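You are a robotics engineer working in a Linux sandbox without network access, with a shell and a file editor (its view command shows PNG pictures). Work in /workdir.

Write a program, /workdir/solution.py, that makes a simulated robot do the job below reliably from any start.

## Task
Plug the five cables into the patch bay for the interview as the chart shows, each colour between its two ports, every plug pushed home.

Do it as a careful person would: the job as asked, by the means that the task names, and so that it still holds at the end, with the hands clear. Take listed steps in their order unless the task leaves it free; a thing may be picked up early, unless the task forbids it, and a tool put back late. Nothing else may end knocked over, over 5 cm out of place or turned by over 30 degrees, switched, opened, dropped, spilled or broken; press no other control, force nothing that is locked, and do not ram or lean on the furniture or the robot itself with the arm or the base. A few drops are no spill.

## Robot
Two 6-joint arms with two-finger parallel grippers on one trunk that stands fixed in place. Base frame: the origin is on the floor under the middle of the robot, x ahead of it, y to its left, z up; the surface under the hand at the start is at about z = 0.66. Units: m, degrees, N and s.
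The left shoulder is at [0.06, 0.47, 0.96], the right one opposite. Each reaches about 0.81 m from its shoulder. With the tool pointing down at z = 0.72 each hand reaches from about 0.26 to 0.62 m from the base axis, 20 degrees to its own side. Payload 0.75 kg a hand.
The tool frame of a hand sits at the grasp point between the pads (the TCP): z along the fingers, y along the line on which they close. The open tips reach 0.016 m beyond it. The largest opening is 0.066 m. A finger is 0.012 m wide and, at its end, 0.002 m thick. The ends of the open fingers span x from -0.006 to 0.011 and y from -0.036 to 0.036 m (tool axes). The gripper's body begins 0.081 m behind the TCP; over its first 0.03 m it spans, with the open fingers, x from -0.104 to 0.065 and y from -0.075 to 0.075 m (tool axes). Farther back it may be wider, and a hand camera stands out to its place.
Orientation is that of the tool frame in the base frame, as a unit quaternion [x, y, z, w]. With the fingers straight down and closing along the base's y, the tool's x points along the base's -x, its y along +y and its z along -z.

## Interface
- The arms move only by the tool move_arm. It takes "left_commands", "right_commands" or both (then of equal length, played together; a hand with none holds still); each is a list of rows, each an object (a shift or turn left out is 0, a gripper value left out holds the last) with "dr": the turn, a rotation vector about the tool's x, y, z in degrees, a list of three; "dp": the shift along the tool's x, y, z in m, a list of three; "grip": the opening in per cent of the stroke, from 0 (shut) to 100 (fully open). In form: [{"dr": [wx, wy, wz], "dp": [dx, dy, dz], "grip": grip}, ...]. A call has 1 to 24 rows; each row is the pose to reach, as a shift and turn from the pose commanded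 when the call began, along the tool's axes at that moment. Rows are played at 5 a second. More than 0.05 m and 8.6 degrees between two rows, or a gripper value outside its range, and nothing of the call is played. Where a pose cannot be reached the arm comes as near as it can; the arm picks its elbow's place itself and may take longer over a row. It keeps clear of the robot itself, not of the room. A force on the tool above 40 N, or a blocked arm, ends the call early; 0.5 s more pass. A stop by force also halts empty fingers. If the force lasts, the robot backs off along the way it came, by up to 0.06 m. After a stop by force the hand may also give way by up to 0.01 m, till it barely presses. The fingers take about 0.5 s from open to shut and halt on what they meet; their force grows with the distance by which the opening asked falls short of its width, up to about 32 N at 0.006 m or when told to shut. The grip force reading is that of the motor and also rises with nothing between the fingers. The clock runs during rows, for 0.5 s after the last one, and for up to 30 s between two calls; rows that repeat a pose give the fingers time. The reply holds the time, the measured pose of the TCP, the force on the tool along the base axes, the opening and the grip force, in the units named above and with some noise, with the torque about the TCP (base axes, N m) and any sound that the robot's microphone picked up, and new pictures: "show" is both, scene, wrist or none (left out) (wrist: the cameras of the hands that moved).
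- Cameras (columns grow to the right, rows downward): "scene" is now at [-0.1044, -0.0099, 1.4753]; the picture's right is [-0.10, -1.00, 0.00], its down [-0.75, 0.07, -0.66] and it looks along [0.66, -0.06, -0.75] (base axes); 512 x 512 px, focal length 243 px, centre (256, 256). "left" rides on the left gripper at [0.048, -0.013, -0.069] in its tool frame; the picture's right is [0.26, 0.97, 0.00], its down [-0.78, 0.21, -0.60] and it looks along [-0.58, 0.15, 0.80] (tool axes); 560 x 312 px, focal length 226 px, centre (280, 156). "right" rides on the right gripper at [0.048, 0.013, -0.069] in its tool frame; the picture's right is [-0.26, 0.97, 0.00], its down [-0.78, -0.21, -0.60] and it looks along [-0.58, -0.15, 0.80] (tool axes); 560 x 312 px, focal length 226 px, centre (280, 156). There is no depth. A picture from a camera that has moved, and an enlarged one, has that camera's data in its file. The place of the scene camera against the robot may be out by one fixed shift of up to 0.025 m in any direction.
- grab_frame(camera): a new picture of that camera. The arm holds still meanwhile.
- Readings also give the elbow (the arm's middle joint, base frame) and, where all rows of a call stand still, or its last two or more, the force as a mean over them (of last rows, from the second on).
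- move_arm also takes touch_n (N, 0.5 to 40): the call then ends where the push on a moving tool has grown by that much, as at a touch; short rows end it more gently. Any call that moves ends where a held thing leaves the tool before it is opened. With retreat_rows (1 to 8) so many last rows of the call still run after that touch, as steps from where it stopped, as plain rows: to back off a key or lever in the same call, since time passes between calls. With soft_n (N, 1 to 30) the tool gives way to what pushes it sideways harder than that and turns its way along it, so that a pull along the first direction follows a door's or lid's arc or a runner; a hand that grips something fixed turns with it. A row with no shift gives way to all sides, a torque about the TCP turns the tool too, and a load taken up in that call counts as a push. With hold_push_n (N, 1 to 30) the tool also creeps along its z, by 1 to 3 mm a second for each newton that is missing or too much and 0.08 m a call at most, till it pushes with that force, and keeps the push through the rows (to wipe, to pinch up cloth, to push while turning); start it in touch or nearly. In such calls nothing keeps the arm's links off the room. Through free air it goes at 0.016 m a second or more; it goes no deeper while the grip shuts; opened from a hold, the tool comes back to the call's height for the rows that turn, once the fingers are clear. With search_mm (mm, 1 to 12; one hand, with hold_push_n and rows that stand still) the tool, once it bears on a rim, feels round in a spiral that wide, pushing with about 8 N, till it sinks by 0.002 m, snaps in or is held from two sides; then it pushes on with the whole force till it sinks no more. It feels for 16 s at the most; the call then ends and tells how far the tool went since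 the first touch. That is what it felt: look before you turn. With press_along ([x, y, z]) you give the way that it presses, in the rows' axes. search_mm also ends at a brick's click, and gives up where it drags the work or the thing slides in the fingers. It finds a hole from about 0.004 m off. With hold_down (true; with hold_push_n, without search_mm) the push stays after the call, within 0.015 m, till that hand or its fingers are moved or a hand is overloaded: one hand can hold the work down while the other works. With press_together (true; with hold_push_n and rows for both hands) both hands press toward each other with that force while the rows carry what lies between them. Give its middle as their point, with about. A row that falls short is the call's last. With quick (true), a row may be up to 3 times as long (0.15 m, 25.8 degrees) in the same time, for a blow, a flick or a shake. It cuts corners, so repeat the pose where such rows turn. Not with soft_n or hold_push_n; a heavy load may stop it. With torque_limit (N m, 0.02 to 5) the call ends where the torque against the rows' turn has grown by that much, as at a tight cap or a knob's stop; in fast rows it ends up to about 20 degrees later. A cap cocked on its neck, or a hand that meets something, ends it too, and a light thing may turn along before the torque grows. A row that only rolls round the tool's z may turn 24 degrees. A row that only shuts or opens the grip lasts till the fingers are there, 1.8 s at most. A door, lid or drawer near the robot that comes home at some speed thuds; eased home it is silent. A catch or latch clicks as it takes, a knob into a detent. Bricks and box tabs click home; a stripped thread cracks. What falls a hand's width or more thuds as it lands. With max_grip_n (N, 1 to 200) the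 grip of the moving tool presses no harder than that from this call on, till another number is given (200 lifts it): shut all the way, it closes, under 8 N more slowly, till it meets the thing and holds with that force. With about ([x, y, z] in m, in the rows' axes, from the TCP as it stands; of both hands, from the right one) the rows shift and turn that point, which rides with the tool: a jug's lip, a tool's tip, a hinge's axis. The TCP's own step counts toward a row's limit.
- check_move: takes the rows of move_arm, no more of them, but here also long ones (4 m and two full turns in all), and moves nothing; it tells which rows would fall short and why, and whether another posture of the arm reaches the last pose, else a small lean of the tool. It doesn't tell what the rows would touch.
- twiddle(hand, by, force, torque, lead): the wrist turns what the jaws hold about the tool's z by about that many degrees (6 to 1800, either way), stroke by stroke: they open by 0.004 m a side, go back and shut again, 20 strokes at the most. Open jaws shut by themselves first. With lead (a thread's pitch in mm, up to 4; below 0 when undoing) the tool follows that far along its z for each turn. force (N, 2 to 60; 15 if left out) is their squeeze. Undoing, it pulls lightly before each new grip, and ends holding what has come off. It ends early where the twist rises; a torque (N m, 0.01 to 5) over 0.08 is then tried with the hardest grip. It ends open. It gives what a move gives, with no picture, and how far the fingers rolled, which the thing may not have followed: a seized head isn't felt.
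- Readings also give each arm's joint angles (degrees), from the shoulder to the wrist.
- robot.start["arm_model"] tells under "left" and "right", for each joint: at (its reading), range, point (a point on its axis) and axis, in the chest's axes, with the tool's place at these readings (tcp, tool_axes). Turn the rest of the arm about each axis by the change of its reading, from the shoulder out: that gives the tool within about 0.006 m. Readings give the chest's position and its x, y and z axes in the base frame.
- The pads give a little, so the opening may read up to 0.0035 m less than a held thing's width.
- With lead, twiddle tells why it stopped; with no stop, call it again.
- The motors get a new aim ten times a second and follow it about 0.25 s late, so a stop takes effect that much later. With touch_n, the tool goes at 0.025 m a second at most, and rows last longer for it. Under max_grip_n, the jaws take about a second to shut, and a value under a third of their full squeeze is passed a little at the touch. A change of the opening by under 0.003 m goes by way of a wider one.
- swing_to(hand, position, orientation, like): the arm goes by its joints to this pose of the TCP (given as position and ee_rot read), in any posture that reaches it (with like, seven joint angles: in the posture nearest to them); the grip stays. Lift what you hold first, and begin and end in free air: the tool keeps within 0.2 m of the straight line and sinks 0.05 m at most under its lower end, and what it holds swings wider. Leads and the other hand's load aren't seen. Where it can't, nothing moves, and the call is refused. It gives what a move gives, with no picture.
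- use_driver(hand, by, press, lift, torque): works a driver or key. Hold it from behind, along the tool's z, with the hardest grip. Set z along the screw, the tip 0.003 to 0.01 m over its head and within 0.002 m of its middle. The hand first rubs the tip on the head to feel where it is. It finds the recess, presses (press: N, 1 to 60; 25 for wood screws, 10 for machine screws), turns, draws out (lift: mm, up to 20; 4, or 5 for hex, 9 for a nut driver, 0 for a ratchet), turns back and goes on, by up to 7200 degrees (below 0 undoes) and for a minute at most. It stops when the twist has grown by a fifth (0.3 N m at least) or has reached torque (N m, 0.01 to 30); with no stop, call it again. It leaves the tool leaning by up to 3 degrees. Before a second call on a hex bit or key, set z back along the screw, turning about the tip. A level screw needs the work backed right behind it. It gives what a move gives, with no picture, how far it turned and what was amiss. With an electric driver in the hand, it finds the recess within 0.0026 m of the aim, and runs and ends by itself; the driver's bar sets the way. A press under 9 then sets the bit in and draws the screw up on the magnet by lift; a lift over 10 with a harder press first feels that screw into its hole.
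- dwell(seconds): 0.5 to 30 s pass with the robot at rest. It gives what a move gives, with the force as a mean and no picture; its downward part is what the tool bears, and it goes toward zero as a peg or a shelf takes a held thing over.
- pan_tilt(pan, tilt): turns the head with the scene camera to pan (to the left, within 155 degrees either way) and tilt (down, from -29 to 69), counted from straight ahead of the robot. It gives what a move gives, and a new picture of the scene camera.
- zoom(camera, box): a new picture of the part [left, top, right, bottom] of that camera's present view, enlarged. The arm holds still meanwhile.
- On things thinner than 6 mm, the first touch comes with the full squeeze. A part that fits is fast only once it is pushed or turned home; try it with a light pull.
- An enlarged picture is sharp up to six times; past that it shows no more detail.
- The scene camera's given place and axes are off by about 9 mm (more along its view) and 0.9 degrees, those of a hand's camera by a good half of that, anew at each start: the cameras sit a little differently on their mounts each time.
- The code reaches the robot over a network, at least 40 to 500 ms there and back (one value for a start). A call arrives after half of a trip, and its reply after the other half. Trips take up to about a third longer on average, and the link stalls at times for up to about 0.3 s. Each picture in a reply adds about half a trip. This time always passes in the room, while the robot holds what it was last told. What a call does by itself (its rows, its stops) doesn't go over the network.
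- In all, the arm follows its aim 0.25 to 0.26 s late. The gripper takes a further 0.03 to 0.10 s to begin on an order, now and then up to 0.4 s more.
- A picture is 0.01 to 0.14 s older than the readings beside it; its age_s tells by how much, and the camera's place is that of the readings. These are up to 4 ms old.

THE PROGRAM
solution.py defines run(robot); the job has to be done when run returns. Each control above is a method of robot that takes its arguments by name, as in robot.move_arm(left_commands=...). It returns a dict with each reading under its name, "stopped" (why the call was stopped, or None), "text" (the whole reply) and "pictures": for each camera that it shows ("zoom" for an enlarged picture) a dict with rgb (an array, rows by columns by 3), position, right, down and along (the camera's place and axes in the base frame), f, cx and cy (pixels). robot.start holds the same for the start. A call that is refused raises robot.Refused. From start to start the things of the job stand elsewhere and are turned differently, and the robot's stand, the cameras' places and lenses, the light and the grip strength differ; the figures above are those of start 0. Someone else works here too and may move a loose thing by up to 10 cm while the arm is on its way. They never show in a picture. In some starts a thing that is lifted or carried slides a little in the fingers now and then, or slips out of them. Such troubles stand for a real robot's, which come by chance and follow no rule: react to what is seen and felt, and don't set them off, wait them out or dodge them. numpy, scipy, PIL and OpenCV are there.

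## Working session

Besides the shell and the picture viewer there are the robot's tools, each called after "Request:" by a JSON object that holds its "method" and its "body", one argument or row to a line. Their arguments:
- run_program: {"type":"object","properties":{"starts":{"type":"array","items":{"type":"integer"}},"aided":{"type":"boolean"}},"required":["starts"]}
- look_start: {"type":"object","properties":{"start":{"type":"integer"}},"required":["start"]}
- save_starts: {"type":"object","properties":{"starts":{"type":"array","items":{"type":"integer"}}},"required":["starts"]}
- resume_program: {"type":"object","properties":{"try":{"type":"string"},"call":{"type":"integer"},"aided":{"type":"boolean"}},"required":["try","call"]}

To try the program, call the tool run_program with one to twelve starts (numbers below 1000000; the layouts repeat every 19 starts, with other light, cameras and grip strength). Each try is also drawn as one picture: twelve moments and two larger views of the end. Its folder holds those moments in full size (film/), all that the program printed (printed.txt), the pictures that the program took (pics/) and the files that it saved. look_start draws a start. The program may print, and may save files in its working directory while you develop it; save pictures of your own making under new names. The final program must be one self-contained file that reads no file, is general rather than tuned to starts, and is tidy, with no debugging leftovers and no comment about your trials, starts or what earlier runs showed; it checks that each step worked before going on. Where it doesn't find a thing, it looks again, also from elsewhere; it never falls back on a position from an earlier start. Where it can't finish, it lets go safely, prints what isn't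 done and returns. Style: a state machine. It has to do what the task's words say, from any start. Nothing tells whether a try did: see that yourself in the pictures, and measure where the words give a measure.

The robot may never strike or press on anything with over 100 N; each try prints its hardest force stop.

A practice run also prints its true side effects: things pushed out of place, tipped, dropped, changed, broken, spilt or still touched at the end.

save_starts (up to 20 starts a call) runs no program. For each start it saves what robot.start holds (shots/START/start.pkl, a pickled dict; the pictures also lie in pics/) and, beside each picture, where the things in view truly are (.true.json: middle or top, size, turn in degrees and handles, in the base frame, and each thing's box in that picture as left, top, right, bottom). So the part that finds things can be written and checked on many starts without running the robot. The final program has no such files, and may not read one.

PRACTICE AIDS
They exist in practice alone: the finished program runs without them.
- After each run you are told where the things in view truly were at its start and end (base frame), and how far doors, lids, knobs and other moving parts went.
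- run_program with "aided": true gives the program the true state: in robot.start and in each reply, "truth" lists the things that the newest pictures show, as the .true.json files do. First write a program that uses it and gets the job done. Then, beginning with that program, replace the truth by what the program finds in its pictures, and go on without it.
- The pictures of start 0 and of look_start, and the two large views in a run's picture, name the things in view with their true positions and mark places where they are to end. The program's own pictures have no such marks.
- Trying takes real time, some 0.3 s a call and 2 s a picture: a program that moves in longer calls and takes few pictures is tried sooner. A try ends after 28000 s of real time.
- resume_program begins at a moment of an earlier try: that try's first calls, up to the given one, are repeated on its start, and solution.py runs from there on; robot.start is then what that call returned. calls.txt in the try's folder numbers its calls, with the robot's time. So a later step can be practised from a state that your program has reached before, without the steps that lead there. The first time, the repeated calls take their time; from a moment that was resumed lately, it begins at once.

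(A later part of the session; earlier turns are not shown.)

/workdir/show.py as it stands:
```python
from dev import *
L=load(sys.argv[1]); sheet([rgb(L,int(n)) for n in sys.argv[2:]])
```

```bash
cd /workdir && cat src/b_see.py
```

```text
# ---------------------------------------------------------------- pictures and edge fitting

FINGER_TIP, FINGER_HALF, FINGER_THICK = 0.016, 0.005, 0.002
FINGER_FLARE, FINGER_WEDGE, FINGER_SLOPE = 0.2, 0.42, 0.08
# Cross-sections of a finger's blade and knuckle: height along the tool, half width, inner and outer face.
FINGER_PARTS = (((0.016, 0.005, 0.0, 0.002), (-0.045, 0.0175, 0.005, 0.028)),
                ((-0.036, 0.015, 0.008, 0.038), (-0.050, 0.015, 0.008, 0.055)))


class View:
    """A picture with its camera."""

    def __init__(self, picture, shift=0.0, hand=None):
        self.rgb = np.asarray(picture["rgb"], np.float32)[..., :3]
        self.origin = np.array(picture["position"], float) + shift
        self.hand = hand
        axes = np.array([picture["right"], picture["down"], picture["along"]], float).T
        self.axes = Rotation.from_matrix(axes).as_matrix()
        self.f = float(picture["f"])
        self.centre = np.array([picture["cx"], picture["cy"]], float) - 0.5
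        self.size = np.array(self.rgb.shape[1::-1])
        self.hsv = cv2.split(cv2.cvtColor(cv2.GaussianBlur(self.rgb, (0, 0), 0.7), cv2.COLOR_RGB2HSV))

    def local(self, points):
        return (points - self.origin) @ self.axes

    def project(self, points):
        local = self.local(points)
        return self.centre + self.f * local[..., :2] / np.maximum(local[..., 2:], 1e-3)

    def ray(self, pixels):
        flat = (np.asarray(pixels, float) - self.centre) / self.f
        return unit(np.concatenate([flat, np.ones_like(flat[..., :1])], axis=-1) @ self.axes.T)

    def on_level(self, pixels, height):
        ray = self.ray(pixels)
        return self.origin + ray * (height - self.origin[2]) / np.minimum(ray[..., 2:], -1e-3)

    def holds(self, pixels, margin=0.0):
        return np.all((pixels >= margin) & (pixels <= self.size - 1 - margin), axis=-1)

    def box_round(self, point, times):
        """The part of the picture round the point that a zoom enlarges so many times."""
        half = self.size / 2 / times
        middle = np.clip(self.project(point), half, self.size - half)
        return [int(edge) for edge in np.r_[middle - half, middle + half]]

    def scale(self, points):
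        """Pixels to a metre at the points."""
        return self.f / np.maximum(self.local(points)[..., 2], 0.03)

    def finger_mask(self, sides=(-1, 1), margin=0.001):
        """Where the fingers of the camera's own hand cover the picture."""
        mask = np.zeros(self.rgb.shape[:2], np.uint8)
        if self.hand is not None:
            p, R, width = self.hand
            for side in sides:
                for part in FINGER_PARTS:
                    corners = [(x * half, side * (width / 2 + y), z)
                               for z, half, inner, outer in part for x in (-1, 1) for y in (inner, outer)]
                    pixels = self.project(np.array(corners) @ R.T + p)
                    cv2.fillConvexPoly(mask, cv2.convexHull(np.rint(pixels).astype(np.int32)), 1)
        return cv2.dilate(mask, disc(round(margin * self.f / 0.09))) > 0

    def shows(self, points, covered):
        """Which points lie in the picture and outside the mask."""
        pixels = self.project(points)
        column, row = np.clip(np.rint(pixels), 0, self.size - 1).astype(int).T
        return self.holds(pixels, 2) & (self.local(points)[:, 2] > 0.02) & ~covered[row, column]


def disc(radius):
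    return cv2.getStructuringElement(cv2.MORPH_ELLIPSE, (2 * int(radius) + 1,) * 2)


def sample(image, pixels):
    pixels = np.asarray(pixels, np.float32)
    return cv2.remap(image, pixels[..., 0], pixels[..., 1], cv2.INTER_LINEAR, borderMode=cv2.BORDER_REPLICATE)


def find_edges(image, pixels, normals, reach):
    """Along each normal: the offset, in pixels, of the best edge, and its steepness.

    In a grey image an edge is a fall in brightness, in a colour image any change.
    """
    steps = np.arange(-np.ceil(reach) - 1.5, np.ceil(reach) + 1.6, 0.5)
    line = pixels[:, None] + steps[:, None] * normals[:, None]
    across = normals[:, None, ::-1] * [1, -1]
    left, middle, right = (sample(image, line + side * across) for side in (-1.0, 0.0, 1.0))
    profile = (left + middle + right) / 3
    fall, skew = profile[:, :-2] - profile[:, 2:], (left - right)[:, 1:-1]
    if image.ndim == 3:
        fall, skew = np.linalg.norm(fall, axis=2), np.linalg.norm(skew, axis=2)
    fall, steps = fall - 0.5 * np.abs(skew), steps[1:-1]
    peaks = (fall[:, 1:-1] >= fall[:, :-2]) & (fall[:, 1:-1] >= fall[:, 2:])
    best = 1 + np.argmax(peaks * fall[:, 1:-1] * np.exp(-(steps[1:-1] / reach) ** 2), axis=1)
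    rows = np.arange(len(pixels))
    before, peak, after = (fall[rows, best + k] for k in (-1, 0, 1))
    fine = 0.25 * (before - after) / np.minimum(before - 2 * peak + after, -1e-6)
    return steps[best] + np.clip(fine, -0.25, 0.25), peak * peaks[rows, best - 1]


class Fit:
    """A model's pose, how well it is known (covariance), and how well each point of its outline met an edge."""

    def __init__(self, p, R, doubt, met=np.zeros(1)):
        self.p, self.R, self.doubt, self.met = p, R, doubt, met

    @classmethod
    def guess(cls, p, R, shift, twist, axes=np.eye(3)):
        """A pose that may be off by shift (m) and twist (degrees) along the axes."""
        spread = np.kron(np.eye(2), axes) * np.r_[np.ones(3) * shift, np.ones(3) * np.radians(twist)]
        return cls(np.asarray(p, float), R, spread @ spread.T)

    def scatter(self, count):
        """This pose and others that are as likely."""
        steps = np.random.default_rng(0).multivariate_normal(np.zeros(6), self.doubt, count - 1)
        return [self] + [Fit(self.p + step[:3], rotmat(step[3:]) @ self.R, self.doubt) for step in steps]


def fit_edges(view, image, outline, prior, reaches, contrast, start=None):
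    """Moves a rigid model till its outline lies on the picture's edges.

    outline(p, R) gives points on the edges, their tangents, and directions toward the darker side.
    """
    p, R = (start or prior).p, (start or prior).R
    known = np.linalg.inv(prior.doubt)
    for reach in reaches:
        points, tangents, outward = outline(p, R)
        if len(points) < 8:
            return Fit(prior.p, prior.R, prior.doubt)
        pixels = view.project(points)
        along = unit(view.project(points + 1e-4 * tangents) - pixels + 1e-12)
        normals = along[:, ::-1] * [1, -1]
        normals *= np.where(np.sum(normals * (view.project(points + 1e-4 * outward) - pixels), 1) < 0, -1, 1)[:, None]
        offsets, steepness = find_edges(image, pixels, normals, reach)
        local = view.local(points)
        local[:, 2] = np.maximum(local[:, 2], 0.02)
        strong = view.holds(pixels, 2) * np.clip(2 * steepness / contrast - 1, 0, 1)
        slope = np.c_[normals, -np.sum(normals * local[:, :2], 1) / local[:, 2]] * view.f / local[:, 2:]
        slope = slope @ view.axes.T
        J = np.c_[slope, np.cross(points - p, slope)]
        drift = np.r_[p - prior.p, rotvec(R @ prior.R.T)]
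        step = np.zeros(6)
        for width in (reach, 0.6 * reach, 0.4 * reach):
            met = strong * np.clip(1 - ((offsets - J @ step) / max(width, 1.5)) ** 2, 0, 1) ** 2
            scaled = J * (met / (0.5 * reach) ** 2)[:, None]
            information = scaled.T @ J + known
            step = np.linalg.solve(information, scaled.T @ offsets - known @ drift)
        p, R = p + step[:3], rotmat(step[3:]) @ R
    return Fit(p, R, np.linalg.inv(information), met)


def rigid(points, tangents, outward):
    return lambda p, R: (points @ R.T + p, tangents @ R.T, outward @ R.T)


def fit_fingertips(view):
    """How far the camera sits from where the view has it (tool axes), and how well the fingertips fit."""
    p, R, width = view.hand
    parts = []
    for side in (-1, 1):
        corner = np.array([FINGER_HALF, side * width / 2, FINGER_TIP])
        outer = unit(np.array([FINGER_FLARE, side * FINGER_WEDGE, -1]))
        inner = unit(np.array([-FINGER_FLARE, side * FINGER_SLOPE, -1]))
        for start, way, length, bright in ((corner, -X, 2 * FINGER_HALF, Z - 0.3 * side * Y),
                                           (corner + side * FINGER_THICK * Y, outer, 0.02, X),
                                           (corner - 2 * FINGER_HALF * X, inner, 0.02, -side * Y)):
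            parts += [(start + way * k, way, -bright) for k in np.arange(0.001, length - 0.0005, 0.001)]
    outline = rigid(*(np.array(column) for column in zip(*parts)))
    image = np.log(view.rgb.max(2) + 20)
    prior, reaches = Fit.guess(p, R, 0.007, 0.01), (20, 12, 8, 5, 3, 2, 1.5)
    fits = [fit_edges(view, image, outline, prior, reaches, 0.15, start) for start in prior.scatter(8)]
    best = max(fits, key=lambda fit: fit.met.mean())
    return R.T @ (p - best.p), best.met.mean()


# ---------------------------------------------------------------- the patch bay

# The bay's frame lies amid the row of ports, x into the bay, z up.
PORT_COUNT, PORT_PITCH, PORT_HEIGHT = 12, 0.036, 0.045
RING_RADIUS, HOLE_RADIUS = 0.00875, 0.00375
BAY_WIDTH, BAY_DEPTH, BAY_TOP = 0.46, 0.16, 0.043
STRIP_END, STRIP_GAP, STRIP_LOW, STRIP_HIGH = 0.2163, 0.001, 0.0102, 0.038
DESK = 0.66


def port_place(index):
    return Y * PORT_PITCH * ((PORT_COUNT - 1) / 2 - index)


def bay_edges():
    """Points, tangents and dark sides of the rings and the label strips."""
    parts = []

    def straight(a, b, dark, spacing):
        a, b = np.array(a, float), np.array(b, float)
        count = int(norm(b - a) / spacing)
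        parts.extend((a + (b - a) * (k + 0.5) / count, unit(b - a), dark) for k in range(count))

    for index in range(PORT_COUNT):
        for radius, count, sign in ((RING_RADIUS, 24, 1), (HOLE_RADIUS, 8, -1)):
            for angle in np.arange(count) * 2 * np.pi / count:
                spoke = np.array([0, np.cos(angle), np.sin(angle)])
                parts.append((port_place(index) + radius * spoke, np.cross(X, spoke), sign * spoke))
    straight((0, -STRIP_END, STRIP_LOW), (0, STRIP_END, STRIP_LOW), -Z, 0.004)
    straight((0, -STRIP_END, STRIP_HIGH), (0, STRIP_END, STRIP_HIGH), Z, 0.004)
    for side in (-1, 1):
        straight((0, side * STRIP_END, STRIP_LOW), (0, side * STRIP_END, STRIP_HIGH), side * Y, 0.002)
        straight((0, side * STRIP_GAP, STRIP_LOW), (0, side * STRIP_GAP, STRIP_HIGH), -side * Y, 0.002)
    return [np.array(column) for column in zip(*parts)]


BAY_EDGES = bay_edges()


def bay_image(view):
    return np.sqrt(view.rgb.min(2) + 5)


def bay_outline(view, covered, pivot, filled):
    """The bay's edges about the pivot, less the rings of the filled ports and what the mask hides."""
    bare = np.ones(len(BAY_EDGES[0]), bool)
    for index in filled:
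        bare &= np.linalg.norm(BAY_EDGES[0] - port_place(index), axis=1) > RING_RADIUS + 1e-4

    def outline(p, R):
        points, tangents, outward = rigid(BAY_EDGES[0] - pivot, *BAY_EDGES[1:])(p, R)
        free = bare & view.shows(points, covered)
        return points[free], tangents[free], outward[free]
    return outline


def bay_score(view, covered, pivot, fit):
    """Edges that are met count for a fit; those missed, and label strips of the wrong colour, against it."""
    strips = np.array([(0, y, z) for y in np.arange(-0.213, 0.214, 0.002) for z in (0.0125, 0.036)])
    points = (strips - pivot) @ fit.R.T + fit.p
    free, wrong = view.shows(points, covered), 0
    if free.any():
        blueness = np.log(sample(view.rgb + 10, view.project(points[free])[None])[0]) @ [-1, 0, 1]
        cream, blue = np.percentile(blueness, (5, 95))
        if blue - cream > 0.2:
            wrong = np.sum((blueness > (cream + blue) / 2) != (strips[free, 1] < 0))
    return fit.met.sum() - 0.5 * (1 - fit.met).sum() - wrong


def likely_bays(view, prior, covered, pivot, count):
    """Those of many poses like the prior that put the label strips on bright pixels and the case on dark ones."""
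    along = np.linspace(-0.2, 0.2, 21)
    bands = ((0, 0.013, 1), (0, 0.035, 1), (0.012, BAY_TOP, 1), (0, -0.014, -1), (0, -0.024, -1), (0.045, BAY_TOP, -1))
    points = np.array([(x, y, z) for x, z, _ in bands for y in along]) - pivot
    signs = np.repeat([sign for _, _, sign in bands], len(along))
    light = bay_image(view)
    light = np.clip((light - (light[~covered].min() + light.max()) / 2) / (0.15 * np.ptp(light)), -1, 1) * ~covered
    steps = np.random.default_rng(0).multivariate_normal(np.zeros(6), prior.doubt, 8000)
    axes = rotmat(steps[:, 3:]) @ prior.R
    pixels = view.project(prior.p + steps[:, None, :3] + points @ axes.transpose(0, 2, 1))
    scores = (sample(cv2.GaussianBlur(light, (0, 0), 2.5), pixels) * view.holds(pixels)) @ signs
    return [prior] + [Fit(prior.p + steps[k, :3], axes[k], prior.doubt) for k in np.argsort(-scores)[:count]]


def search_bay(view, prior, covered, filled, tries, reaches, pivot=np.zeros(3)):
    """The bay near the prior, which gives the place of the pivot, a point of the bay's frame.

    The row of ports repeats, so shifts by whole ports are tried too; margin tells how much better the best one fits.
    """
    image, outline = bay_image(view), bay_outline(view, covered, pivot, filled)
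    best = max((fit_edges(view, image, outline, prior, reaches, 0.8, start)
                for start in likely_bays(view, prior, covered, pivot, tries)), key=lambda fit: fit.met.sum())
    shifted = []
    for ports in range(-4, 5):
        start = Fit(best.p + ports * PORT_PITCH * best.R[:, 1], best.R, prior.doubt)
        shifted.append(fit_edges(view, image, outline, start, reaches[-3:], 0.8))
    scores = [bay_score(view, covered, pivot, fit) for fit in shifted]
    best = shifted[np.argmax(scores)]
    best.p, best.margin = best.p - best.R @ pivot, max(scores) - sorted(scores)[-2]
    return best


def spot_bay(view):
    """Rough poses of the bay on the desk: where a bright strip lies over a dark band, between dark ends."""
    along = np.linspace(-0.2, 0.2, 15)
    bright = [(0, y, z) for y in along for z in (0.015, 0.033)]
    dark = [(x, y, z) for y in along for x, z in ((0, -0.015), (0.075, BAY_TOP), (0.145, BAY_TOP))]
    ends = [(x, side * 0.222, BAY_TOP) for side in (-1, 1) for x in (0.04, 0.07, 0.1, 0.13, 0.15)]
    image = np.sqrt(cv2.GaussianBlur(view.rgb.max(2), (0, 0), 1.5))
    places = np.stack(np.meshgrid(np.arange(0.30, 0.66, 0.004), np.arange(-0.3, 0.3, 0.008), DESK + PORT_HEIGHT), -1)
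    places, found = places.reshape(-1, 3), []
    for yaw in np.arange(-24, 25, 2):
        R = turn(Z, yaw)
        level = lambda points: sample(image, view.project(places[:, None] + np.array(points) @ R.T)).mean(1)
        score = 2 * level(bright) - 1.5 * level(dark) - 0.5 * level(ends)
        found.append((score.max(), places[score.argmax()], R))
    return max(found, key=lambda entry: entry[0])[1:]


# ---------------------------------------------------------------- plugs

# A plug's frame lies amid its barrel, x toward the tip.
BARREL_RADIUS, BARREL_END, PIN_RADIUS, PIN_END, PIN_TIP = 0.00745, 0.0141, 0.00315, 0.0438, 0.045
SEATED, FILL = 0.015, 0.72
RELIEF = ((-0.016, 0.005), (-0.019, 0.0047), (-0.022, 0.0043), (-0.025, 0.004))
# For each colour: its hue, how far that may stray, and a mix of red, green and blue in which it stands out.
COLOURS = {"red": (0, 14, (1, -2, 1)), "yellow": (49, 11, (-1, 2, -1)), "green": (122, 40, (-1, 2, -1)),
           "blue": (220, 20, (-1.4, 0, 1.4)), "purple": (279, 33, (1, -2, 1))}


def frame_along(axis):
    side = unit(np.cross(Z + 0.01 * Y, axis))
    return np.column_stack([axis, side, np.cross(axis, side)])


def cylinder_outline(eye, radius, first, last, count):
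    """Points, tangents and outer sides of the outline of a cylinder along x, seen from eye."""
    toward = unit(eye * [0, 1, 1] + 1e-9)
    aside = np.cross(X, toward)
    graze = np.arccos(np.clip(radius / (eye @ toward + 1e-9), 0, 1))
    spokes = lambda angles: np.outer(np.cos(angles), toward) + np.outer(np.sin(angles), aside)
    parts = []
    for side, end in ((-1, first), (1, last)):
        spoke = spokes(np.full(count, side * graze))
        stations = np.linspace(first + 0.0015, last - 0.0015, count)[:, None] * X
        parts.append((stations + radius * spoke, np.tile(X, (count, 1)), spoke))
        facing = side * (eye[0] - end) > 0
        spoke = spokes(np.linspace(graze, 2 * np.pi - graze, count) if facing else np.linspace(-graze, graze, count))
        parts.append((end * X + radius * spoke, np.cross(X, spoke), spoke + side * X))
    return [np.vstack(column) for column in zip(*parts)]


def plug_outline(view, covered, with_pin):
    """The outline of a plug, less what the plug itself or the mask hides."""
    def outline(p, R):
        eye = (view.origin - p) @ R
        parts = [cylinder_outline(eye, BARREL_RADIUS, -BARREL_END, BARREL_END, 24)]
        screens = list(RELIEF)
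        if with_pin:
            pin = cylinder_outline(eye, PIN_RADIUS, BARREL_END, PIN_END, 16)
            parts.append([column[pin[0][:, 0] > BARREL_END + 0.001] for column in pin])
            screens.append((BARREL_END - 1e-5, BARREL_RADIUS + 0.0004))
        points, tangents, outward = (np.vstack(column) for column in zip(*parts))
        free = view.shows(points @ R.T + p, covered)
        for station, radius in screens:
            share = (station - eye[0]) / (points[:, 0] - eye[0] + 1e-9)
            passing = np.linalg.norm((eye + share[:, None] * (points - eye))[:, 1:], axis=1)
            free &= ~((share > 0) & (share < 0.99) & (passing < radius))
        return points[free] @ R.T + p, tangents[free] @ R.T, outward[free] @ R.T
    return outline


def plug_mask(view, centre, axis):
    """Where a plug covers the picture."""
    mask, R = np.zeros(view.rgb.shape[:2], np.uint8), frame_along(axis)
    for radius, first, last in ((BARREL_RADIUS + 0.0006, -0.025, BARREL_END), (PIN_RADIUS + 0.0006, 0.0, PIN_END)):
        points = cylinder_outline((view.origin - centre) @ R, radius, first, last, 12)[0]
        cv2.fillConvexPoly(mask, cv2.convexHull(np.rint(view.project(points @ R.T + centre)).astype(np.int32)), 1)
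    return mask > 0


def colour_image(view, colour):
    return view.rgb @ np.array(COLOURS[colour][2], np.float32)


def colour_mask(view, colour):
    hue, saturation, value = view.hsv
    middle, stray, _ = COLOURS[colour]
    least = 0.45 if colour in ("red", "yellow") else 0.25
    return (np.abs((hue - middle + 180) % 360 - 180) < stray) & (saturation > least) & (value > 30)


def others_mask(view, colour):
    """The pixels of the cables of all other colours."""
    others = np.any([colour_mask(view, other) for other in COLOURS if other != colour], axis=0)
    return ndimage.binary_dilation(others, iterations=2)


def bridged_mask(view, colour, scale):
    """The pixels of that colour, and those of other cables where they cross it."""
    painted, others = colour_mask(view, colour), others_mask(view, colour)
    closed = cv2.morphologyEx(painted.astype(np.uint8), cv2.MORPH_CLOSE, disc(0.005 * scale))
    return painted | (others & (closed > 0))


def barrel_fill(view, painted, fit, covered):
    """The share of the barrel's picture that has the plug's colour."""
    axis = fit.R[:, 0]
    across = unit(np.cross(axis, fit.p - view.origin))
    points = np.array([fit.p + x * axis + y * across
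                       for x in np.linspace(-0.009, 0.012, 8) for y in np.linspace(-0.0052, 0.0052, 5)])
    points = points[view.shows(points, covered)]
    return sample(painted.astype(np.float32), view.project(points[None])).mean() if len(points) > 12 else 0.0


def fit_plug(view, colour, prior, covered, tries):
    """The plug of that colour, close by and near the prior pose: first by its colour, then by all its edges."""
    scale = view.scale(prior.p)
    reaches = np.maximum(2.0, scale * np.array([4, 3, 2, 1.5, 1, 0.6]) / 1000)
    image, outline = cv2.GaussianBlur(colour_image(view, colour), (0, 0), 1), plug_outline(view, covered, False)
    fits = [fit_edges(view, image, outline, prior, reaches, 5, start) for start in prior.scatter(tries)]
    rough = max(fits, key=lambda fit: fit.met.sum() * min(0.3, norm(np.cross(fit.R[:, 0], unit(fit.p - view.origin)))))
    reaches = np.maximum(1.5, scale * np.array([1, 0.8, 0.6, 0.4, 0.3]) / 1000)
    fine = fit_edges(view, np.sqrt(view.rgb + 5), plug_outline(view, covered, True), prior, reaches, 0.6, rough)
    painted = bridged_mask(view, colour, scale)
    sheen = (view.hsv[1] < 0.4) & (image > 0.25 * np.median(image[painted])) if painted.any() else painted
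    fine.coloured, fine.fill = rough.met.sum(), barrel_fill(view, painted | sheen, fine, covered)
    return fine


def point_to_tip(view, mask, fit):
    """Turns the fit round if its tip lies at the end with the black sleeve and the cable, which the mask shows."""
    def rear_signs(axis):
        def patch(image, stations, radius):
            offsets = [k * radius * fit.R[:, 1] for k in (-1, 0, 1)]
            return sample(image, view.project(fit.p + np.array(stations)[:, None, None] * axis + offsets))
        sleeve = np.log(patch(view.hsv[2], (0.018, 0.02, 0.022, 0.024), 0.0012) + 10).mean(1).min()
        return 1.5 * patch(mask, (0.029, 0.033, 0.037, 0.041), 0.0025).max(1).mean() - sleeve

    fit.sureness = rear_signs(-fit.R[:, 0]) - rear_signs(fit.R[:, 0])
    if fit.sureness < 0:
        fit.R, fit.sureness = frame_along(-fit.R[:, 0]), -fit.sureness
    return fit


def resting_places(view, pixels, bay):
    """Where the middle of a plug would lie that shows at these pixels: on the desk, a tray or the bay's top."""
    high = view.on_level(pixels, bay.p[2] + BAY_TOP + BARREL_RADIUS)
    local = (high - bay.p) @ bay.R
    on_top = (np.abs(local[..., 0] - BAY_DEPTH / 2) < BAY_DEPTH / 2) & (np.abs(local[..., 1]) < BAY_WIDTH / 2)
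    return np.where(on_top[..., None], high, view.on_level(pixels, DESK + 0.011))


def spot_plugs(view, colour, covered, bay):
    """The plugs of that colour that lie about."""
    places = resting_places(view, np.stack(np.meshgrid(np.arange(view.size[0]), np.arange(view.size[1])), -1), bay)
    scale = view.scale(places)
    on_desk = (np.abs(places[..., 0] - 0.42) < 0.3) & (np.abs(places[..., 1]) < 0.72) & ~covered
    if not np.any(on_desk & colour_mask(view, colour)):
        return []
    painted = bridged_mask(view, colour, np.median(scale[on_desk & colour_mask(view, colour)]))
    thickness = ndimage.distance_transform_edt(painted & on_desk) / scale
    thickness *= (thickness * scale > 1.9) & (ndimage.uniform_filter(view.hsv[1], 5) > 0.37)
    image, outline, fits = colour_image(view, colour), plug_outline(view, covered, False), []
    cable = colour_mask(view, colour).astype(np.float32)
    while thickness.max() > 0.0042:
        seed = np.unravel_index(thickness.argmax(), thickness.shape)
        thickness[np.linalg.norm(places - places[seed], axis=2) < 0.008] = 0
        reaches = np.maximum(2.0, scale[seed] * np.array([6, 4, 3, 2, 1.5, 1]) / 1000)
        for yaw in range(0, 180, 20):
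            prior = Fit.guess(places[seed], turn(Z, yaw), (0.008, 0.008, 0.006), (1, 5, 20), turn(Z, yaw))
            fit = fit_edges(view, image, outline, prior, reaches, 12)
            if fit.met.sum() > 33:
                fits.append(point_to_tip(view, cable, fit))
    found = []
    for fit in sorted(fits, key=lambda fit: -fit.met.sum() - 10 * fit.sureness):
        if fit.sureness > 1.15 and barrel_fill(view, painted, fit, covered) > FILL:
            found.append(fit)
            painted &= ~plug_mask(view, fit.p, fit.R[:, 0])
    return found


def spot_cable(view, colour):
    """Places on the desk where the cable of that colour runs straight, each with its direction either way."""
    places = view.on_level(np.argwhere(colour_mask(view, colour) & ~view.finger_mask())[:, ::-1], DESK + 0.008)
    places = places[(np.abs(places[:, 0] - 0.42) < 0.25) & (np.abs(places[:, 1]) < 0.72)]
    found, left = [], np.ones(len(places), bool)
    while left.any():
        gaps = np.linalg.norm(places - places[left.argmax()], axis=1)
        left &= gaps > 0.01
        near = places[gaps < 0.015]
        _, spread, ways = np.linalg.svd(near - near.mean(0), full_matrices=False)
        if len(near) > 15 and spread[1] < 0.35 * spread[0]:
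            found += [Fit(near.mean(0), frame_along(sign * ways[0]), None) for sign in (1, -1)]
    return found


def spot_offered(view, colour, guess, covered):
    """The plug that the other hand holds out some way from the guess, or None; its width tells how far it is."""
    thickness = ndimage.distance_transform_edt(colour_mask(view, colour) & ~covered)
    labels, count = ndimage.label(thickness > 0.6 * BARREL_RADIUS * view.scale(guess.p))
    found = []
    for label in range(1, count + 1):
        ray = view.ray(ndimage.center_of_mass(thickness ** 4, labels, label)[::-1])
        distance = view.f * BARREL_RADIUS / thickness[labels == label].max() / (ray @ view.axes[:, 2])
        prior = Fit.guess(view.origin + distance * ray, guess.R, (0.08 * distance, 0.003, 0.003), 8, frame_along(ray))
        fit = fit_plug(view, colour, prior, covered, 30)
        trace(None, "offered", (fit.p - guess.p) * 1000, np.degrees(fit.R[:, 0] - guess.R[:, 0]), fit.coloured, fit.fill)
        if fit.coloured > 30 and fit.fill > FILL and norm(fit.p - guess.p) < 0.07:
            found.append(fit)
    return min(found, key=lambda fit: norm(fit.p - guess.p), default=None)


def plug_gap(view, bay, index, colour):
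    """How far the plug of that colour stands out of the port, or None if there is none."""
    axis, covered = bay.R[:, 0], others_mask(view, colour)
    seat = bay.p + bay.R @ port_place(index) - SEATED * axis
    image, outline = colour_image(view, colour), plug_outline(view, covered, False)
    priors = [Fit.guess(seat - gap * axis, bay.R, (0.004, 0.0006, 0.0003), (0.5, 1, 1.5), bay.R)
              for gap in np.arange(0, 0.025, 0.004)]
    fits = [fit_edges(view, image, outline, prior, (4, 3, 2, 1.5), 12) for prior in priors]
    fit = max(fits, key=lambda fit: fit.met.sum() - 700 * abs((seat - fit.p) @ axis))
    fill = barrel_fill(view, colour_mask(view, colour), fit, covered)
    trace(None, "gap", index, colour, (seat - fit.p) @ bay.R * 1000, fit.met.sum(), fill)
    return (seat - fit.p) @ axis if fit.met.sum() > 20 and fill > 0.5 else None


def wood_mask(view):
    hue, saturation, value = view.hsv
    return ndimage.binary_opening((hue > 15) & (hue < 38) & (saturation > 0.33) & (value > 40), np.ones((3, 3)))


def find_wall(view, bay):
    """How far ahead the wall stands: where the wooden desk top ends beside the bay."""
    places = view.on_level(np.argwhere(wood_mask(view))[:, ::-1], DESK)
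    aside = np.abs(places[:, 1] - bay.p[1])
    places = places[(aside > BAY_WIDTH / 2 + 0.03) & (np.abs(places[:, 1]) < 0.55) & (places[:, 0] < 0.85)]
    bands = np.rint(places[:, 1] / 0.04)
    ends = [places[bands == band, 0].max() for band in np.unique(bands)]
    return max(np.median(ends) if ends else 0.0, bay.p[0] + BAY_DEPTH)
```

```bash
cd /workdir && cat src/f_job.py
```

```text
# ---------------------------------------------------------------- the job

class Head:
    """The scene camera; shift sets its place right."""

    def __init__(self, robot, room):
        self.robot, self.room = robot, room
        self.picture, self.shift = robot.start["pictures"]["scene"], np.zeros(3)

    def look(self, point=None, times=3.0):
        if point is None:
            picture = self.picture = self.robot.grab_frame(camera="scene")["pictures"]["scene"]
        else:
            box = View(self.picture, self.shift).box_round(np.asarray(point), times)
            picture = self.robot.zoom(camera="scene", box=box)["pictures"]["zoom"]
        return View(picture, self.shift)

    def find_bay(self):
        """The bay and a close picture of it; it is first looked for where it last stood."""
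        for guess in (self.room.bay, None, None):
            p, R = spot_bay(self.look()) if guess is None else (guess.p, guess.R)
            view = self.look(p, 3.6)
            prior = Fit.guess(p, R, (0.02, 0.012, 0.008), (1, 1, 2), frame_along(unit(p - view.origin)))
            bay = search_bay(view, prior, view.finger_mask(), self.room.filled, 20, (8, 6, 4, 3, 2, 1.5))
            trace(None, "scene bay", bay.p, np.degrees(rotvec(bay.R)), bay.met.mean(), bay.margin)
            if bay.met.mean() > 0.6 and bay.margin > 40:
                return bay, view
        raise Trouble("the scene camera does not show the bay")


def upright(fit):
    """The bay's pose, standing level on the desk."""
    yaw = np.degrees(np.arctan2(-fit.R[0, 1], fit.R[1, 1]))
    return Fit(np.r_[fit.p[:2], DESK + PORT_HEIGHT], turn(Z, yaw), fit.doubt)


class Route:
    """One plug's way: the port that it goes to, and the hand, grip and posture that pick it up."""

    def __init__(self, index, plug=None, picker=None, grip=None, posture=None, cost=0.0):
        self.index, self.plug, self.cost = index, plug, cost
        self.picker, self.grip, self.posture = picker, grip, posture

    def same_plug(self, other):
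        return norm(other.plug.p - self.plug.p) < 0.015

    def likeness(self, other):
        """How far this route repeats the other's way to pick the plug up, from 0 to 1."""
        if other.picker is not self.picker or other.grip.part != self.grip.part or not self.same_plug(other):
            return 0.0
        return 0.3 + 0.7 * np.exp(-np.hypot(other.grip.roll - self.grip.roll, other.grip.lean - self.grip.lean) / 8)


class Job:
    """The state machine: each state is a method that returns the next one."""

    PATIENCE, TAKING_LEAN = 16, 32

    def __init__(self, robot):
        self.robot, self.room = robot, Room()
        self.head = Head(robot, self.room)
        self.hands = [Hand(robot, side, self.room) for side in ("left", "right")]
        self.chart, self.gaps, self.snapped = {}, {}, set()
        self.pushes, self.idle_pushes = Counter(), Counter()
        self.setbacks, self.failed_routes = Counter(), []
        self.whereabouts, self.others, self.desk_view = {}, [], None
        self.colour = self.route = self.docking = None
        self.retries = 0

    def run(self):
        state = self.survey
        while state is not None:
            trace(None, "=== " + state.__name__)
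            try:
                state = state()
            except (Trouble, ValueError, self.robot.Refused) as trouble:
                print("Setback in %s: %s" % (state.__name__, trouble))
                self.setbacks[self.colour] += 1
                self.retries += 1
                if state == self.pick:
                    self.failed_routes.append(self.route)
                state = self.recover if self.retries < 6 else self.abandon

    def other(self, hand):
        return self.hands[hand is self.hands[0]]

    def holder(self):
        """The hand that holds a plug; of two, the one that has the barrel."""
        return min((hand for hand in self.hands if hand.holds()), key=lambda hand: hand.grip.part, default=None)

    def taken_ports(self):
        """Where a plug of the present colour already sits in the bay."""
        return [self.room.port(index) for index in self.room.filled if self.chart[index] == self.colour]

    # ------------------------------------------------------------ looking and planning

    def survey(self):
        """Clears the view and relates the cameras to the hands."""
        for hand in self.hands:
            hand.calibrate()
        seen, _ = self.head.find_bay()
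        self.room.bay, self.room.wall = upright(seen), seen.p[0] + BAY_DEPTH
        places = []
        for hand, index in zip(self.hands, (2, 9)):
            places.append(Docking(hand, index, 0).survey(30))
            hand.park()
        self.room.bay.p[:2] = np.mean(places, axis=0)[:2]
        self.head.shift += self.room.bay.p - seen.p
        self.room.wall = find_wall(self.head.look(), self.room.bay) - WALL_MARGIN
        trace(None, "room", self.room.bay.p, self.room.wall)
        return self.read

    def read(self):
        """Reads the chart till two readings agree, and notes where each cable lies."""
        wall, readings = self.room.wall + WALL_MARGIN, []
        for times in (3.2, 2.8, 3.6, 2.4, 2.0):
            with suppress(Trouble):
                readings.append(read_chart(self.head.look([wall, self.room.bay.p[1], DESK + 0.23], times), wall))
                if readings[-1] in readings[:-1]:
                    break
        else:
            raise Trouble("the chart is not legible")
        self.chart = readings[-1]
        print("The chart says:", ", ".join(LABELS[index] + " " + self.chart[index] for index in sorted(self.chart)))
        for side in (1, -1):
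            view = self.head.look([0.48, 0.32 * side, DESK])
            for colour in COLOURS:
                for plug in spot_plugs(view, colour, view.finger_mask(), self.room.bay):
                    self.whereabouts[colour] = plug.p
        return self.inspect

    def inspect(self):
        """With both hands out of the way, sees where the bay stands and how each plug sits in it."""
        self.colour = self.route = self.docking = None
        for hand in self.hands:
            hand.park()
        bay, self.desk_view = self.head.find_bay()
        self.room.bay = upright(bay)
        self.gaps = {index: plug_gap(self.desk_view, bay, index, self.chart[index]) for index in self.pushes}
        self.room.filled = {index for index, gap in self.gaps.items() if gap is not None}
        self.snapped &= self.room.filled
        self.retries = 0
        return self.choose

    def is_home(self, index):
        """Whether the plug snapped in and shows no gap. Each push that did not move it widens the limit."""
        if index not in self.room.filled:
            return False
        if index in self.snapped:
            return self.gaps[index] < 0.003 + 0.0015 * self.idle_pushes[index]
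        return self.gaps[index] < 0.001 and self.idle_pushes[index] > 2

    def choose(self):
        """Finishes what is begun; then takes the cables side by side, those next to the bay first."""
        ports = [index for index, colour in self.chart.items()
                 if not self.is_home(index) and max(self.setbacks[colour], self.pushes[index]) < self.PATIENCE]
        if not ports:
            return self.finish
        begun, middle = {self.chart[index] for index in self.room.filled}, self.room.bay.p[1]

        def rank(index):
            colour = self.chart[index]
            aside = self.whereabouts.get(colour, -Y)[1] - middle
            return self.setbacks[colour] // 8, index not in self.room.filled, colour not in begun, aside < 0, abs(aside)

        index = min(ports, key=rank)
        self.colour = self.chart[index]
        if index in self.room.filled:
            self.route = Route(index)
            return self.grip_again
        return self.plan

    def loose_plugs(self, view):
        """The plugs of the present colour in a picture, less those in the bay."""
        covered, axis = view.finger_mask(), self.room.bay.R[:, 0]
        for index in self.room.filled if view.hand is None else ():
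            covered |= plug_mask(view, self.room.port(index) - SEATED * axis, axis)
        seats = [port - SEATED * axis - view.origin for port in self.taken_ports()]
        slack = 0.012 if view.hand is None else 0.04
        return [plug for plug in spot_plugs(view, self.colour, covered, self.room.bay)
                if all(norm(seat - unit(plug.p - view.origin) * norm(seat)) > slack for seat in seats)]

    def search_views(self):
        """Pictures of the desk: from the scene camera, then from the hands' cameras."""
        side = 1 if self.whereabouts.get(self.colour, Y)[1] > self.room.bay.p[1] else -1
        for place in ([0.48, 0.32 * side, DESK], [0.48, -0.32 * side, DESK], [0.4, self.room.bay.p[1], DESK]):
            yield self.head.look(place)
        for ahead, sideways in ((0.3, 0.15), (0.3, -0.15), (0.32, 0.4), (0.32, -0.4), (0.42, 0.15), (0.42, -0.15)):
            hand = self.hands[sideways * side < 0]
            hand.set_grip(0.06)
            hand.travel(np.array([ahead, sideways * side, 0.88]), attitude(0, 0, -20))
            view = hand.look()
            hand.set_grip(0.028)
            hand.park()
            yield view

    def search(self):
        """Finds the loose plugs of the present colour and notes which others lie near."""
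        for view in self.search_views():
            plugs = self.loose_plugs(view)
            if plugs:
                self.others = [plug for colour in COLOURS if colour != self.colour
                               for plug in spot_plugs(view, colour, view.finger_mask(), self.room.bay)]
                self.whereabouts[self.colour] = plugs[0].p
                return plugs
        self.whereabouts.pop(self.colour, None)
        self.setbacks[self.colour] += 2
        return []

    def grips(self, hand, plug, part, others):
        """The grips by which the hand can take the lying plug, each with its posture and a cost."""
        rolls, leans = Grip.PARTS[part][3:]
        near = [other.p + station * other.R[:, 0] for other in others for station in np.arange(-0.025, 0.046, 0.01)]
        near = np.reshape(near, (-1, 3))
        for grip in (Grip(part, roll, lean, True) for roll in rolls for lean in leans):
            p, R = grip.pose(plug)
            room = min(self.room.clearance(*grip.pose(plug, gap), grip.opening) for gap in (0, 0.025, 0.05))
            if room < 0.004 or all(self.room.clearance(*pose, grip.opening) < 0.025 for pose in grip.lookouts(plug)):
                continue
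            tips = [p + R @ [0, side * grip.opening / 2, FINGER_TIP] for side in (-1, 1)]
            crowding = max(0, 0.018 - min(np.linalg.norm((near - tip)[:, :2], axis=1).min(initial=1) for tip in tips))
            for q in hand.kin.postures(p, R):
                above = hand.kin.inverse(*grip.pose(plug, 0.05), q)
                if above is None or q[2] < np.radians(32) or np.any(np.abs(above - hand.kin.limits.T) < 0.06):
                    continue
                bend = np.degrees(min(abs(q[4]), above[4] * np.sign(q[4])))
                if bend > 5:
                    yield grip, above, (abs(grip.lean - leans[0]) / 20 + abs(grip.roll) / 12 + max(0, 13 - bend) / 3
                                        + abs(q[3]) / 3 + max(0, 0.018 - room) * 200 + crowding * 200)

    def routes(self, plug, others, ports):
        """The ways to bring the plug to one of the ports.

        Taken by the barrel it goes straight in, taken by the pin it is handed over; else it has to be laid down first.
        A cable's outer plug goes first: its mate then swings into the gap.
        """
        for hand in self.hands:
            partner = self.other(hand)
            grips = [found for part in ("barrel", "pin") for found in self.grips(hand, plug, part, others)]
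            for index in ports:
                far = 20 * norm(plug.p - self.room.port(index)) - 60 * abs(plug.p[1] - self.room.bay.p[1])
                leans = {grip.lean for grip, _, _ in grips if grip.part == "barrel"}
                rolls = {lean: port_roll(hand, index, lean) for lean in leans}
                partner_roll = port_roll(partner, index, self.TAKING_LEAN) if grips else None
                for grip, q, cost in grips:
                    plugger, roll = (hand, rolls[grip.lean]) if grip.part == "barrel" else (partner, partner_roll)
                    stretch = max(0, norm(self.room.port(index) - plugger.kin.points[1]) - 0.68)
                    onward = 9 if roll is None else 1.5 * (plugger is partner) + 25 * stretch + abs(roll) / 15
                    yield Route(index, plug, hand, grip, q, far + cost + onward)

    def plan(self):
        """Picks the plug, the port, the hands and the grip for the next step."""
        ports = [index for index in self.chart if self.chart[index] == self.colour and index not in self.room.filled]
        plugs, failed = self.search(), self.failed_routes
        routes = [route for plug in plugs
                  for route in self.routes(plug, self.others + [mate for mate in plugs if mate is not plug], ports)]
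        self.route = min(routes, key=lambda route: route.cost + 3 * sum(map(route.likeness, failed)), default=None)
        if self.route is None or sum(map(self.route.same_plug, failed)) > 2:
            return self.tug
        trace(self.route.picker, "route", self.colour, self.route.index, self.route.grip.part, self.route.grip.roll, self.route.grip.lean, "-", self.route.cost, self.route.plug.p, self.route.plug.R[:, 0], np.degrees(self.route.posture))
        for hand in self.hands:
            hand.tether = next((port - 0.04 * X for port in self.taken_ports()), None)
        return self.pick

    # ------------------------------------------------------------ moving plugs

    def find_again(self):
        """The route's plug as the picking hand sees it from above."""
        route, hand = self.route, self.route.picker
        for p, R in route.grip.lookouts(route.plug):
            if self.room.clearance(p, R, hand.width) < 0.025 or not hand.postures(p, R):
                continue
            hand.travel(p, R, route.posture)
            plugs = self.loose_plugs(hand.look())
            trace(hand, "spot", [(found.p - route.plug.p) * 1000 for found in plugs], [found.sureness for found in plugs])
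            for plug in sorted(plugs, key=lambda plug: norm(plug.p - route.plug.p)):
                alike = plug.R[:, 0] @ route.plug.R[:, 0]
                if norm(plug.p - route.plug.p) < 0.05 and abs(alike) > 0.94:
                    return Fit(plug.p, frame_along(plug.R[:, 0] * np.sign(alike)), plug.doubt)
        raise Trouble("the %s plug is not where it was" % self.colour)

    def pick(self):
        """Grips the plug and lifts it."""
        route, hand = self.route, self.route.picker
        hand.set_grip(route.grip.opening)
        plug = self.find_again()
        hand.travel(*route.grip.pose(plug, 0.05), route.posture)
        hand.grasp(self.colour, plug, route.grip, 0.0055 + 0.001 * min(self.setbacks[self.colour], 3))
        hand.rise(0.12)
        hand.see_held(self.colour)
        return self.carry_on()

    def loose_end(self, cable, spots):
        """Where the plug lies, or else where its cable goes out of sight, and the pull that brings it into the open."""
        if self.colour in self.whereabouts:
            end, bay = self.whereabouts[self.colour], self.room.bay
            outward = np.sign(end[1] - bay.p[1]) * (1 if abs(end[1]) < 0.45 else -2)
            return end, np.array([np.clip(bay.p[0] - 0.08 - end[0], -0.11, 0.08), 0.04 * outward, 0])
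        ends = [spot for spot in spots if all(norm(other.p - spot.p - 0.035 * spot.R[:, 0]) > 0.03 for other in cable)]
        if not ends:
            raise Trouble("neither a loose %s plug nor its cable is in sight" % self.colour)
        spot = ends[self.setbacks[self.colour] % len(ends)]
        return spot.p, -0.1 * spot.R[:, 0]

    def tug(self):
        """Where the plug cannot be taken or is not in sight, pulls it out into the open by its cable."""
        self.failed_routes = []
        view = self.head.look([0.42, self.whereabouts.get(self.colour, self.room.bay.p)[1], DESK], 2.6)
        others = [spot for colour in COLOURS if colour != self.colour for spot in spot_cable(view, colour)]
        cable = spot_cable(view, self.colour)
        spots = [spot for spot in cable if all(norm(spot.p - port) > 0.14 for port in self.taken_ports())]
        end, pull = self.loose_end(cable, spots)
        ways = [(cost + 25 * norm(spot.p - end) - 6 * share, hand, spot, grip, posture, share * pull)
                for spot in spots for hand in self.hands
                for grip, posture, cost in self.grips(hand, spot, "cable", others) for share in (1.0, 0.5)
                if self.room.clearance(spot.p + share * pull + 0.03 * Z, grip.pose(spot)[1], 0) > 0.012]
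        if not ways:
            raise Trouble("no hand can take the %s plug or its cable" % self.colour)
        _, hand, spot, grip, posture, pull = min(ways, key=lambda way: way[0])
        trace(hand, "route tug", self.colour, end, spot.p, grip.lean, pull, np.degrees(posture))
        hand.set_grip(grip.opening)
        hand.travel(*grip.pose(spot, 0.07), posture)
        hand.pinch_cable(self.colour, spot, grip)
        hand.rise(0.03)
        hand.shift(pull, touch_n=18)
        hand.shift(-0.015 * Z)
        hand.let_go(0.06)
        self.setbacks[self.colour] += 1
        return self.inspect

    def carry_on(self):
        """The next state for the plug that is held."""
        hand, index = self.holder(), self.route.index
        if hand.grip.part == "pin":
            return self.lay_down if port_roll(self.other(hand), index, self.TAKING_LEAN) is None else self.hand_over
        usable = 15 < hand.lean() < 48 and port_roll(hand, index, hand.lean()) is not None
        return self.approach if usable else self.lay_down

    def hand_over(self):
        """One hand holds the plug out by its pin, and the other takes the barrel."""
        giver = self.holder()
        taker, place = self.other(giver), np.array([0.37, 0.04 * giver.sign, 0.86])
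        for _ in range(3):
            giver.travel(*giver.carrying(place, np.eye(3), -80 * giver.sign))
            giver.see_held(self.colour)
            if (giver.R @ giver.axis)[0] > 0.985:
                break
        plug = Fit(giver.p + giver.R @ giver.centre, frame_along(giver.R @ giver.axis), None)
        grip = Grip("barrel", -22 * taker.sign, self.TAKING_LEAN, False)
        taker.set_grip(grip.opening)
        plug = taker.find_offered(self.colour, plug, grip)
        taker.travel(*grip.pose(plug, 0.05), taker.q)
        taker.grasp(self.colour, plug, grip)
        giver.let_go(0.09)
        giver.park()
        taker.see_held(self.colour)
        return self.carry_on()

    def lay_down(self):
        """Lays the plug on a bare spot of the desk, tip ahead, from where it is easy to take anew."""
        hand, goal, view = self.holder(), self.room.port(self.route.index), self.desk_view
        R = attitude(0, 0, np.clip(hand.lean(), -15, 38))
        lift = 0.004 + 0.04 * abs((R @ hand.axis)[2])
        bare = ndimage.distance_transform_edt(np.pad(wood_mask(view), 1))[1:-1, 1:-1].astype(np.float32)

        def cost(spot):
            room = self.room.clearance(*Grip("pin", 0, 5, True).pose(Fit(spot + 0.02 * X, np.eye(3), None)), 0.04)
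            free = sample(bare, view.project(spot + np.outer((-0.012, 0.012, 0.035), X)[None])).min() / view.scale(spot)
            strain = 0 if hand.tether is None else max(0, norm(spot - hand.tether) - CABLE_REACH + 0.08)
            return (norm(spot - goal) + 2 * abs(spot[0] - 0.38) + 0.5 * abs(spot[1] - 0.1 * hand.sign)
                    - 25 * min(free, 0.025) + 100 * max(0, 0.018 - room) + 20 * strain)

        spots = [np.array([x, y, DESK + 0.011])
                 for x in np.arange(0.335, 0.5, 0.015) for y in np.arange(-0.44, 0.45, 0.015)]
        for spot in sorted(spots, key=cost):
            p = spot + lift * Z - R @ hand.centre
            if (self.room.clearance(p + 0.06 * Z, R, 0.03) > 0.012
                    and any(abs(q[4]) > 0.2 and q[2] > 0.6 for q in hand.postures(p, R))):
                hand.travel(p + 0.06 * Z, R)
                hand.settle(p, R, 0.003, 2, touch_n=15)
                hand.let_go(0.06)
                self.whereabouts[self.colour] = spot
                self.setbacks[self.colour] += 1
                return self.inspect
        raise Trouble("there is no spot to lay the %s plug on" % self.colour)

    def approach(self):
        """Brings the plug before its port."""
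        hand, index = self.holder(), self.route.index
        self.docking = Docking(hand, index, port_roll(hand, index, hand.lean()))
        self.docking.survey(hand.lean())
        hand.see_held(self.colour)
        self.docking.come_down()
        return self.insert

    def insert(self):
        """Lines the plug up and pushes; where the tip meets the panel, tries again."""
        for attempt in range(4):
            self.docking.find_port(self.colour, attempt > 0)
            self.docking.line_up(self.colour)
            if self.push() > 0.012:
                return self.release
        raise Trouble("the %s plug does not enter its port" % self.colour)

    def push(self):
        index = self.route.index
        depth, snapped = self.docking.push()
        trace(self.docking.hand, "pushed", depth * 1000, snapped, port=(self.colour, index))
        if depth > 0.012:
            self.pushes[index] += 1
            self.idle_pushes[index] = 0 if snapped else self.idle_pushes[index] + 1
        if snapped:
            self.snapped.add(index)
        return depth

    def release(self):
        hand = self.docking.hand
        hand.let_go(0.06)
        hand.rise(0.04)
        return self.inspect

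    def grip_again(self):
        """Takes a plug that stands out of its port by the barrel and pushes it home."""
        index = self.route.index
        rolls = {hand: port_roll(hand, index, self.TAKING_LEAN) for hand in self.hands}
        hand = min((hand for hand in rolls if rolls[hand] is not None), key=lambda hand: abs(rolls[hand]), default=None)
        if hand is None:
            raise Trouble("no hand reaches the %s port" % LABELS[index])
        grip, docking = Grip("barrel", rolls[hand], self.TAKING_LEAN, False), Docking(hand, index, rolls[hand])
        hand.set_grip(grip.opening - 0.002)
        docking.survey(grip.lean)
        centre = port_place(index) - (SEATED + self.gaps[index]) * X
        for gap in (0.06, 0.04):
            hand.travel(*grip.pose(Fit(docking.seen_at(centre), docking.seen_axes, None), gap), hand.q)
            if not docking.follow(hand.look(), 0.004, 1.0):
                raise Trouble("the bay is not where it was")
        hand.grasp(self.colour, Fit(docking.seen_at(centre), docking.seen_axes, None), grip)
        self.docking = docking
        docking.follow(hand.look(), 0.002, 0.4)
        self.push()
        return self.release

    # ------------------------------------------------------------ when things go wrong

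    def recover(self):
        """Draws the hands back; a plug that is still held is tried once more, then laid down."""
        holder, docking = self.holder(), self.docking
        if holder is not None and docking is not None and docking.place is not None:
            self.docking, depth = None, docking.depth()
            if depth > 0.02:
                self.pushes[docking.index] += 1
                holder = None
            elif depth > -0.04:
                holder.shift(-(depth + 0.04) * docking.ways[:, 0], step=0.005)
        for hand in self.hands:
            if hand is not holder and not hand.parked():
                hand.let_go(0.06)
                hand.rise(0.04)
                hand.park()
        if holder is None:
            return self.inspect if self.chart else self.survey
        if holder.p[2] < DESK + 0.12:
            holder.rise(0.06)
        if self.retries > 2 and holder.holds():
            return self.lay_down
        holder.see_held(self.colour)
        return self.carry_on()

    def abandon(self):
        """Sets a held plug down where it is and clears the hands, as far as that can be done."""
        for hand in self.hands:
            with suppress(Trouble, self.robot.Refused):
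                if hand.holds():
                    hand.shift(max(0, 0.35 - hand.p[0]) * X, touch_n=12)
                    hand.shift((DESK + 0.02 - hand.p[2]) * Z, touch_n=12)
            with suppress(Trouble, self.robot.Refused):
                if not hand.parked():
                    hand.let_go(0.06)
                    hand.park()
        return self.finish if self.retries > 8 else self.inspect if self.chart else self.survey

    def finish(self):
        missing = ["the %s plug at %s" % (colour, LABELS[index])
                   for index, colour in self.chart.items() if not self.is_home(index)]
        if not self.chart:
            print("Not done: the chart was not read, so no cable is plugged in.")
        elif missing:
            print("Not done:", ", ".join(missing))
        else:
            print("All five cables are plugged in as the chart shows.")


def run(robot):
    Job(robot).run()
```

```bash
cd /workdir && cat dev.py && grep -v '^\s*$' runs/027_start132/printed.txt | awk '$2 ~ /^#(7[0-9]|8[0-4])$/' | cut -c1-260 | head -40
```

```text
import sys,pickle,glob
exec(open('/workdir/src/a_arm.py').read())
np.set_printoptions(precision=4,suppress=True,linewidth=200)
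def load(run): return pickle.load(open(f'/workdir/runs/{run}/log.pkl','rb'))
def quat(r,s): return Rotation.from_quat(r[s+'_ee_rot']).as_matrix()
exec(open('/workdir/src/b_see.py').read())
from mont import mont
def truth_bay(st):
    c=np.array([t for t in st['truth'] if t['name']=='patch bay'][0]['centre']); return np.array([c[0]-0.08,c[1],0.705]),np.eye(3)
def draw(v,pts,w=None,k=2):
    im=cv2.resize(v.rgb.astype(np.uint8),None,fx=k,fy=k,interpolation=cv2.INTER_CUBIC)
    for i,u in enumerate(v.project(pts)):
        if v.holds(u): cv2.circle(im,tuple(int(x) for x in ((u+0.5)*k-0.5)*8),8,(0,255,0) if w is None or w[i]>0.3 else (255,0,0),-1,cv2.LINE_AA,3)
    return im
def rectify(v,pose,ys,zs,top=False):
    yy,zz=np.meshgrid(ys,zs); P=np.stack([0*yy,yy,zz],-1) if not top else np.stack([zz,yy,0*yy+top],-1)
    return sample(v.rgb,v.project(P@pose[1].T+pose[0])).astype(np.uint8)
def hv(e,off,c='right'):
    r=e['state']; p=np.array(r[c+'_position']);R=quat(r,c)
    return View(list(e['pic']['pictures'].values())[0],R@off,(p,R,r[c+'_grip_width']))
def mounts(L):
    out={}
    for e in L:
        if 'pic' in e and e['tag']=='cal' and e['state'][e['side']+'_grip_width']<0.04: out[e['side']]=fit_fingertips(hv(e,np.zeros(3),e['side']))[0]
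    return out
def tplugs(r,col): return [(np.array(t['centre']),t['yaw'],t['tilt']) for t in r.get('truth',[]) if t['name']==col+' jack plug']
def entry(L,n): return [e for e in L if e.get('n')==n][0]
def pic(L,n): return list(entry(L,n)['r']['pictures'].values())[0]
def rgb(L,n): return np.asarray(pic(L,n)['rgb'])[...,:3].astype(np.uint8)
def sheet(ims,name='m.png',width=1600,h=390):
    ims=[cv2.resize(i,(int(i.shape[1]*h/i.shape[0]),h),interpolation=cv2.INTER_AREA if i.shape[0]>h else cv2.INTER_CUBIC) for i in ims]
    rows=[[]]
    for i in ims:
        if sum(x.shape[1] for x in rows[-1])+i.shape[1]>width: rows.append([])
        rows[-1].append(i)
    w=max(sum(x.shape[1] for x in r) for r in rows)
    cv2.imwrite(name,np.vstack([np.pad(np.hstack(r),((0,0),(0,w-sum(x.shape[1] for x in r)),(0,0))) for r in rows])[:,:,::-1])
def hview(L,n,side):
    """the hand view as the program had it"""
    import re
    m=[e['trace'] for e in L if 'trace' in e and ' %s mount '%side[0] in e['trace']][-1]
    off=np.array([float(x) for x in re.search(r'\[(.*?)\]',m).group(1).split()])/1000
    r=[e['r'] for e in L if 'n' in e and e['n']<=n and side+'_position' in e['r'] and side+'_commands' in e['args'] or e.get('args',{}).get('hand')==side and e['n']<=n][-1]
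    p=np.array(r[side+'_position']); R=quat(r,side)
    return View(pic(L,n),R@off,(p,R,r[side+'_grip_width']))
def trace(*a,**k): pass
92 #70 l route yellow 9 pin 0 5 - -5.777 [0.327 0.149 0.671] [-0.974 0.227 0.016] [50.4 36.6 105.5 5.9 42.3 -147.3]
92 #70 - === pick 
99 #71 l travel 0 [0.363 0.143 0.828] [45.6 31.5 90.3 4.1 62.9 -149.6]
102 #73 l spot [] []
102 #73 l travel 0 [0.347 0.146 0.789] [46.7 33.7 95.3 4.5 55.7 -149.1]
104 #75 l spot [] []
104 #75 l travel 0 [0.374 0.120 0.867] [46.5 32.2 80.7 3.9 71.7 -148.0]
105 #77 l spot [] []
105 #77 - === recover 
110 #81 l travel 0 [0.400 0.470 0.940] [0.0 1.0 112.3 -0.0 66.6 -0.0]
113 #82 - === inspect 
113 #83 - scene bay [0.441 -0.105 0.705] [-0.168 0.214 -0.467] 0.9149 190.8
113 #83 - gap 3 yellow [0.675 0.560 0.005] 74.65 1
113 #83 - === choose 
113 #83 - === plan 
113 #84 l route yellow 9 pin 0 -8 - -5.099 [0.326 0.150 0.670] [-0.975 0.222 0.017] [56.1 31.9 116.6 -10.1 26.3 -127.9]
113 #84 - === pick 
```

```bash
cd /workdir && python show.py 027_start132 70 73 75 77
```

```text
(no output)
```

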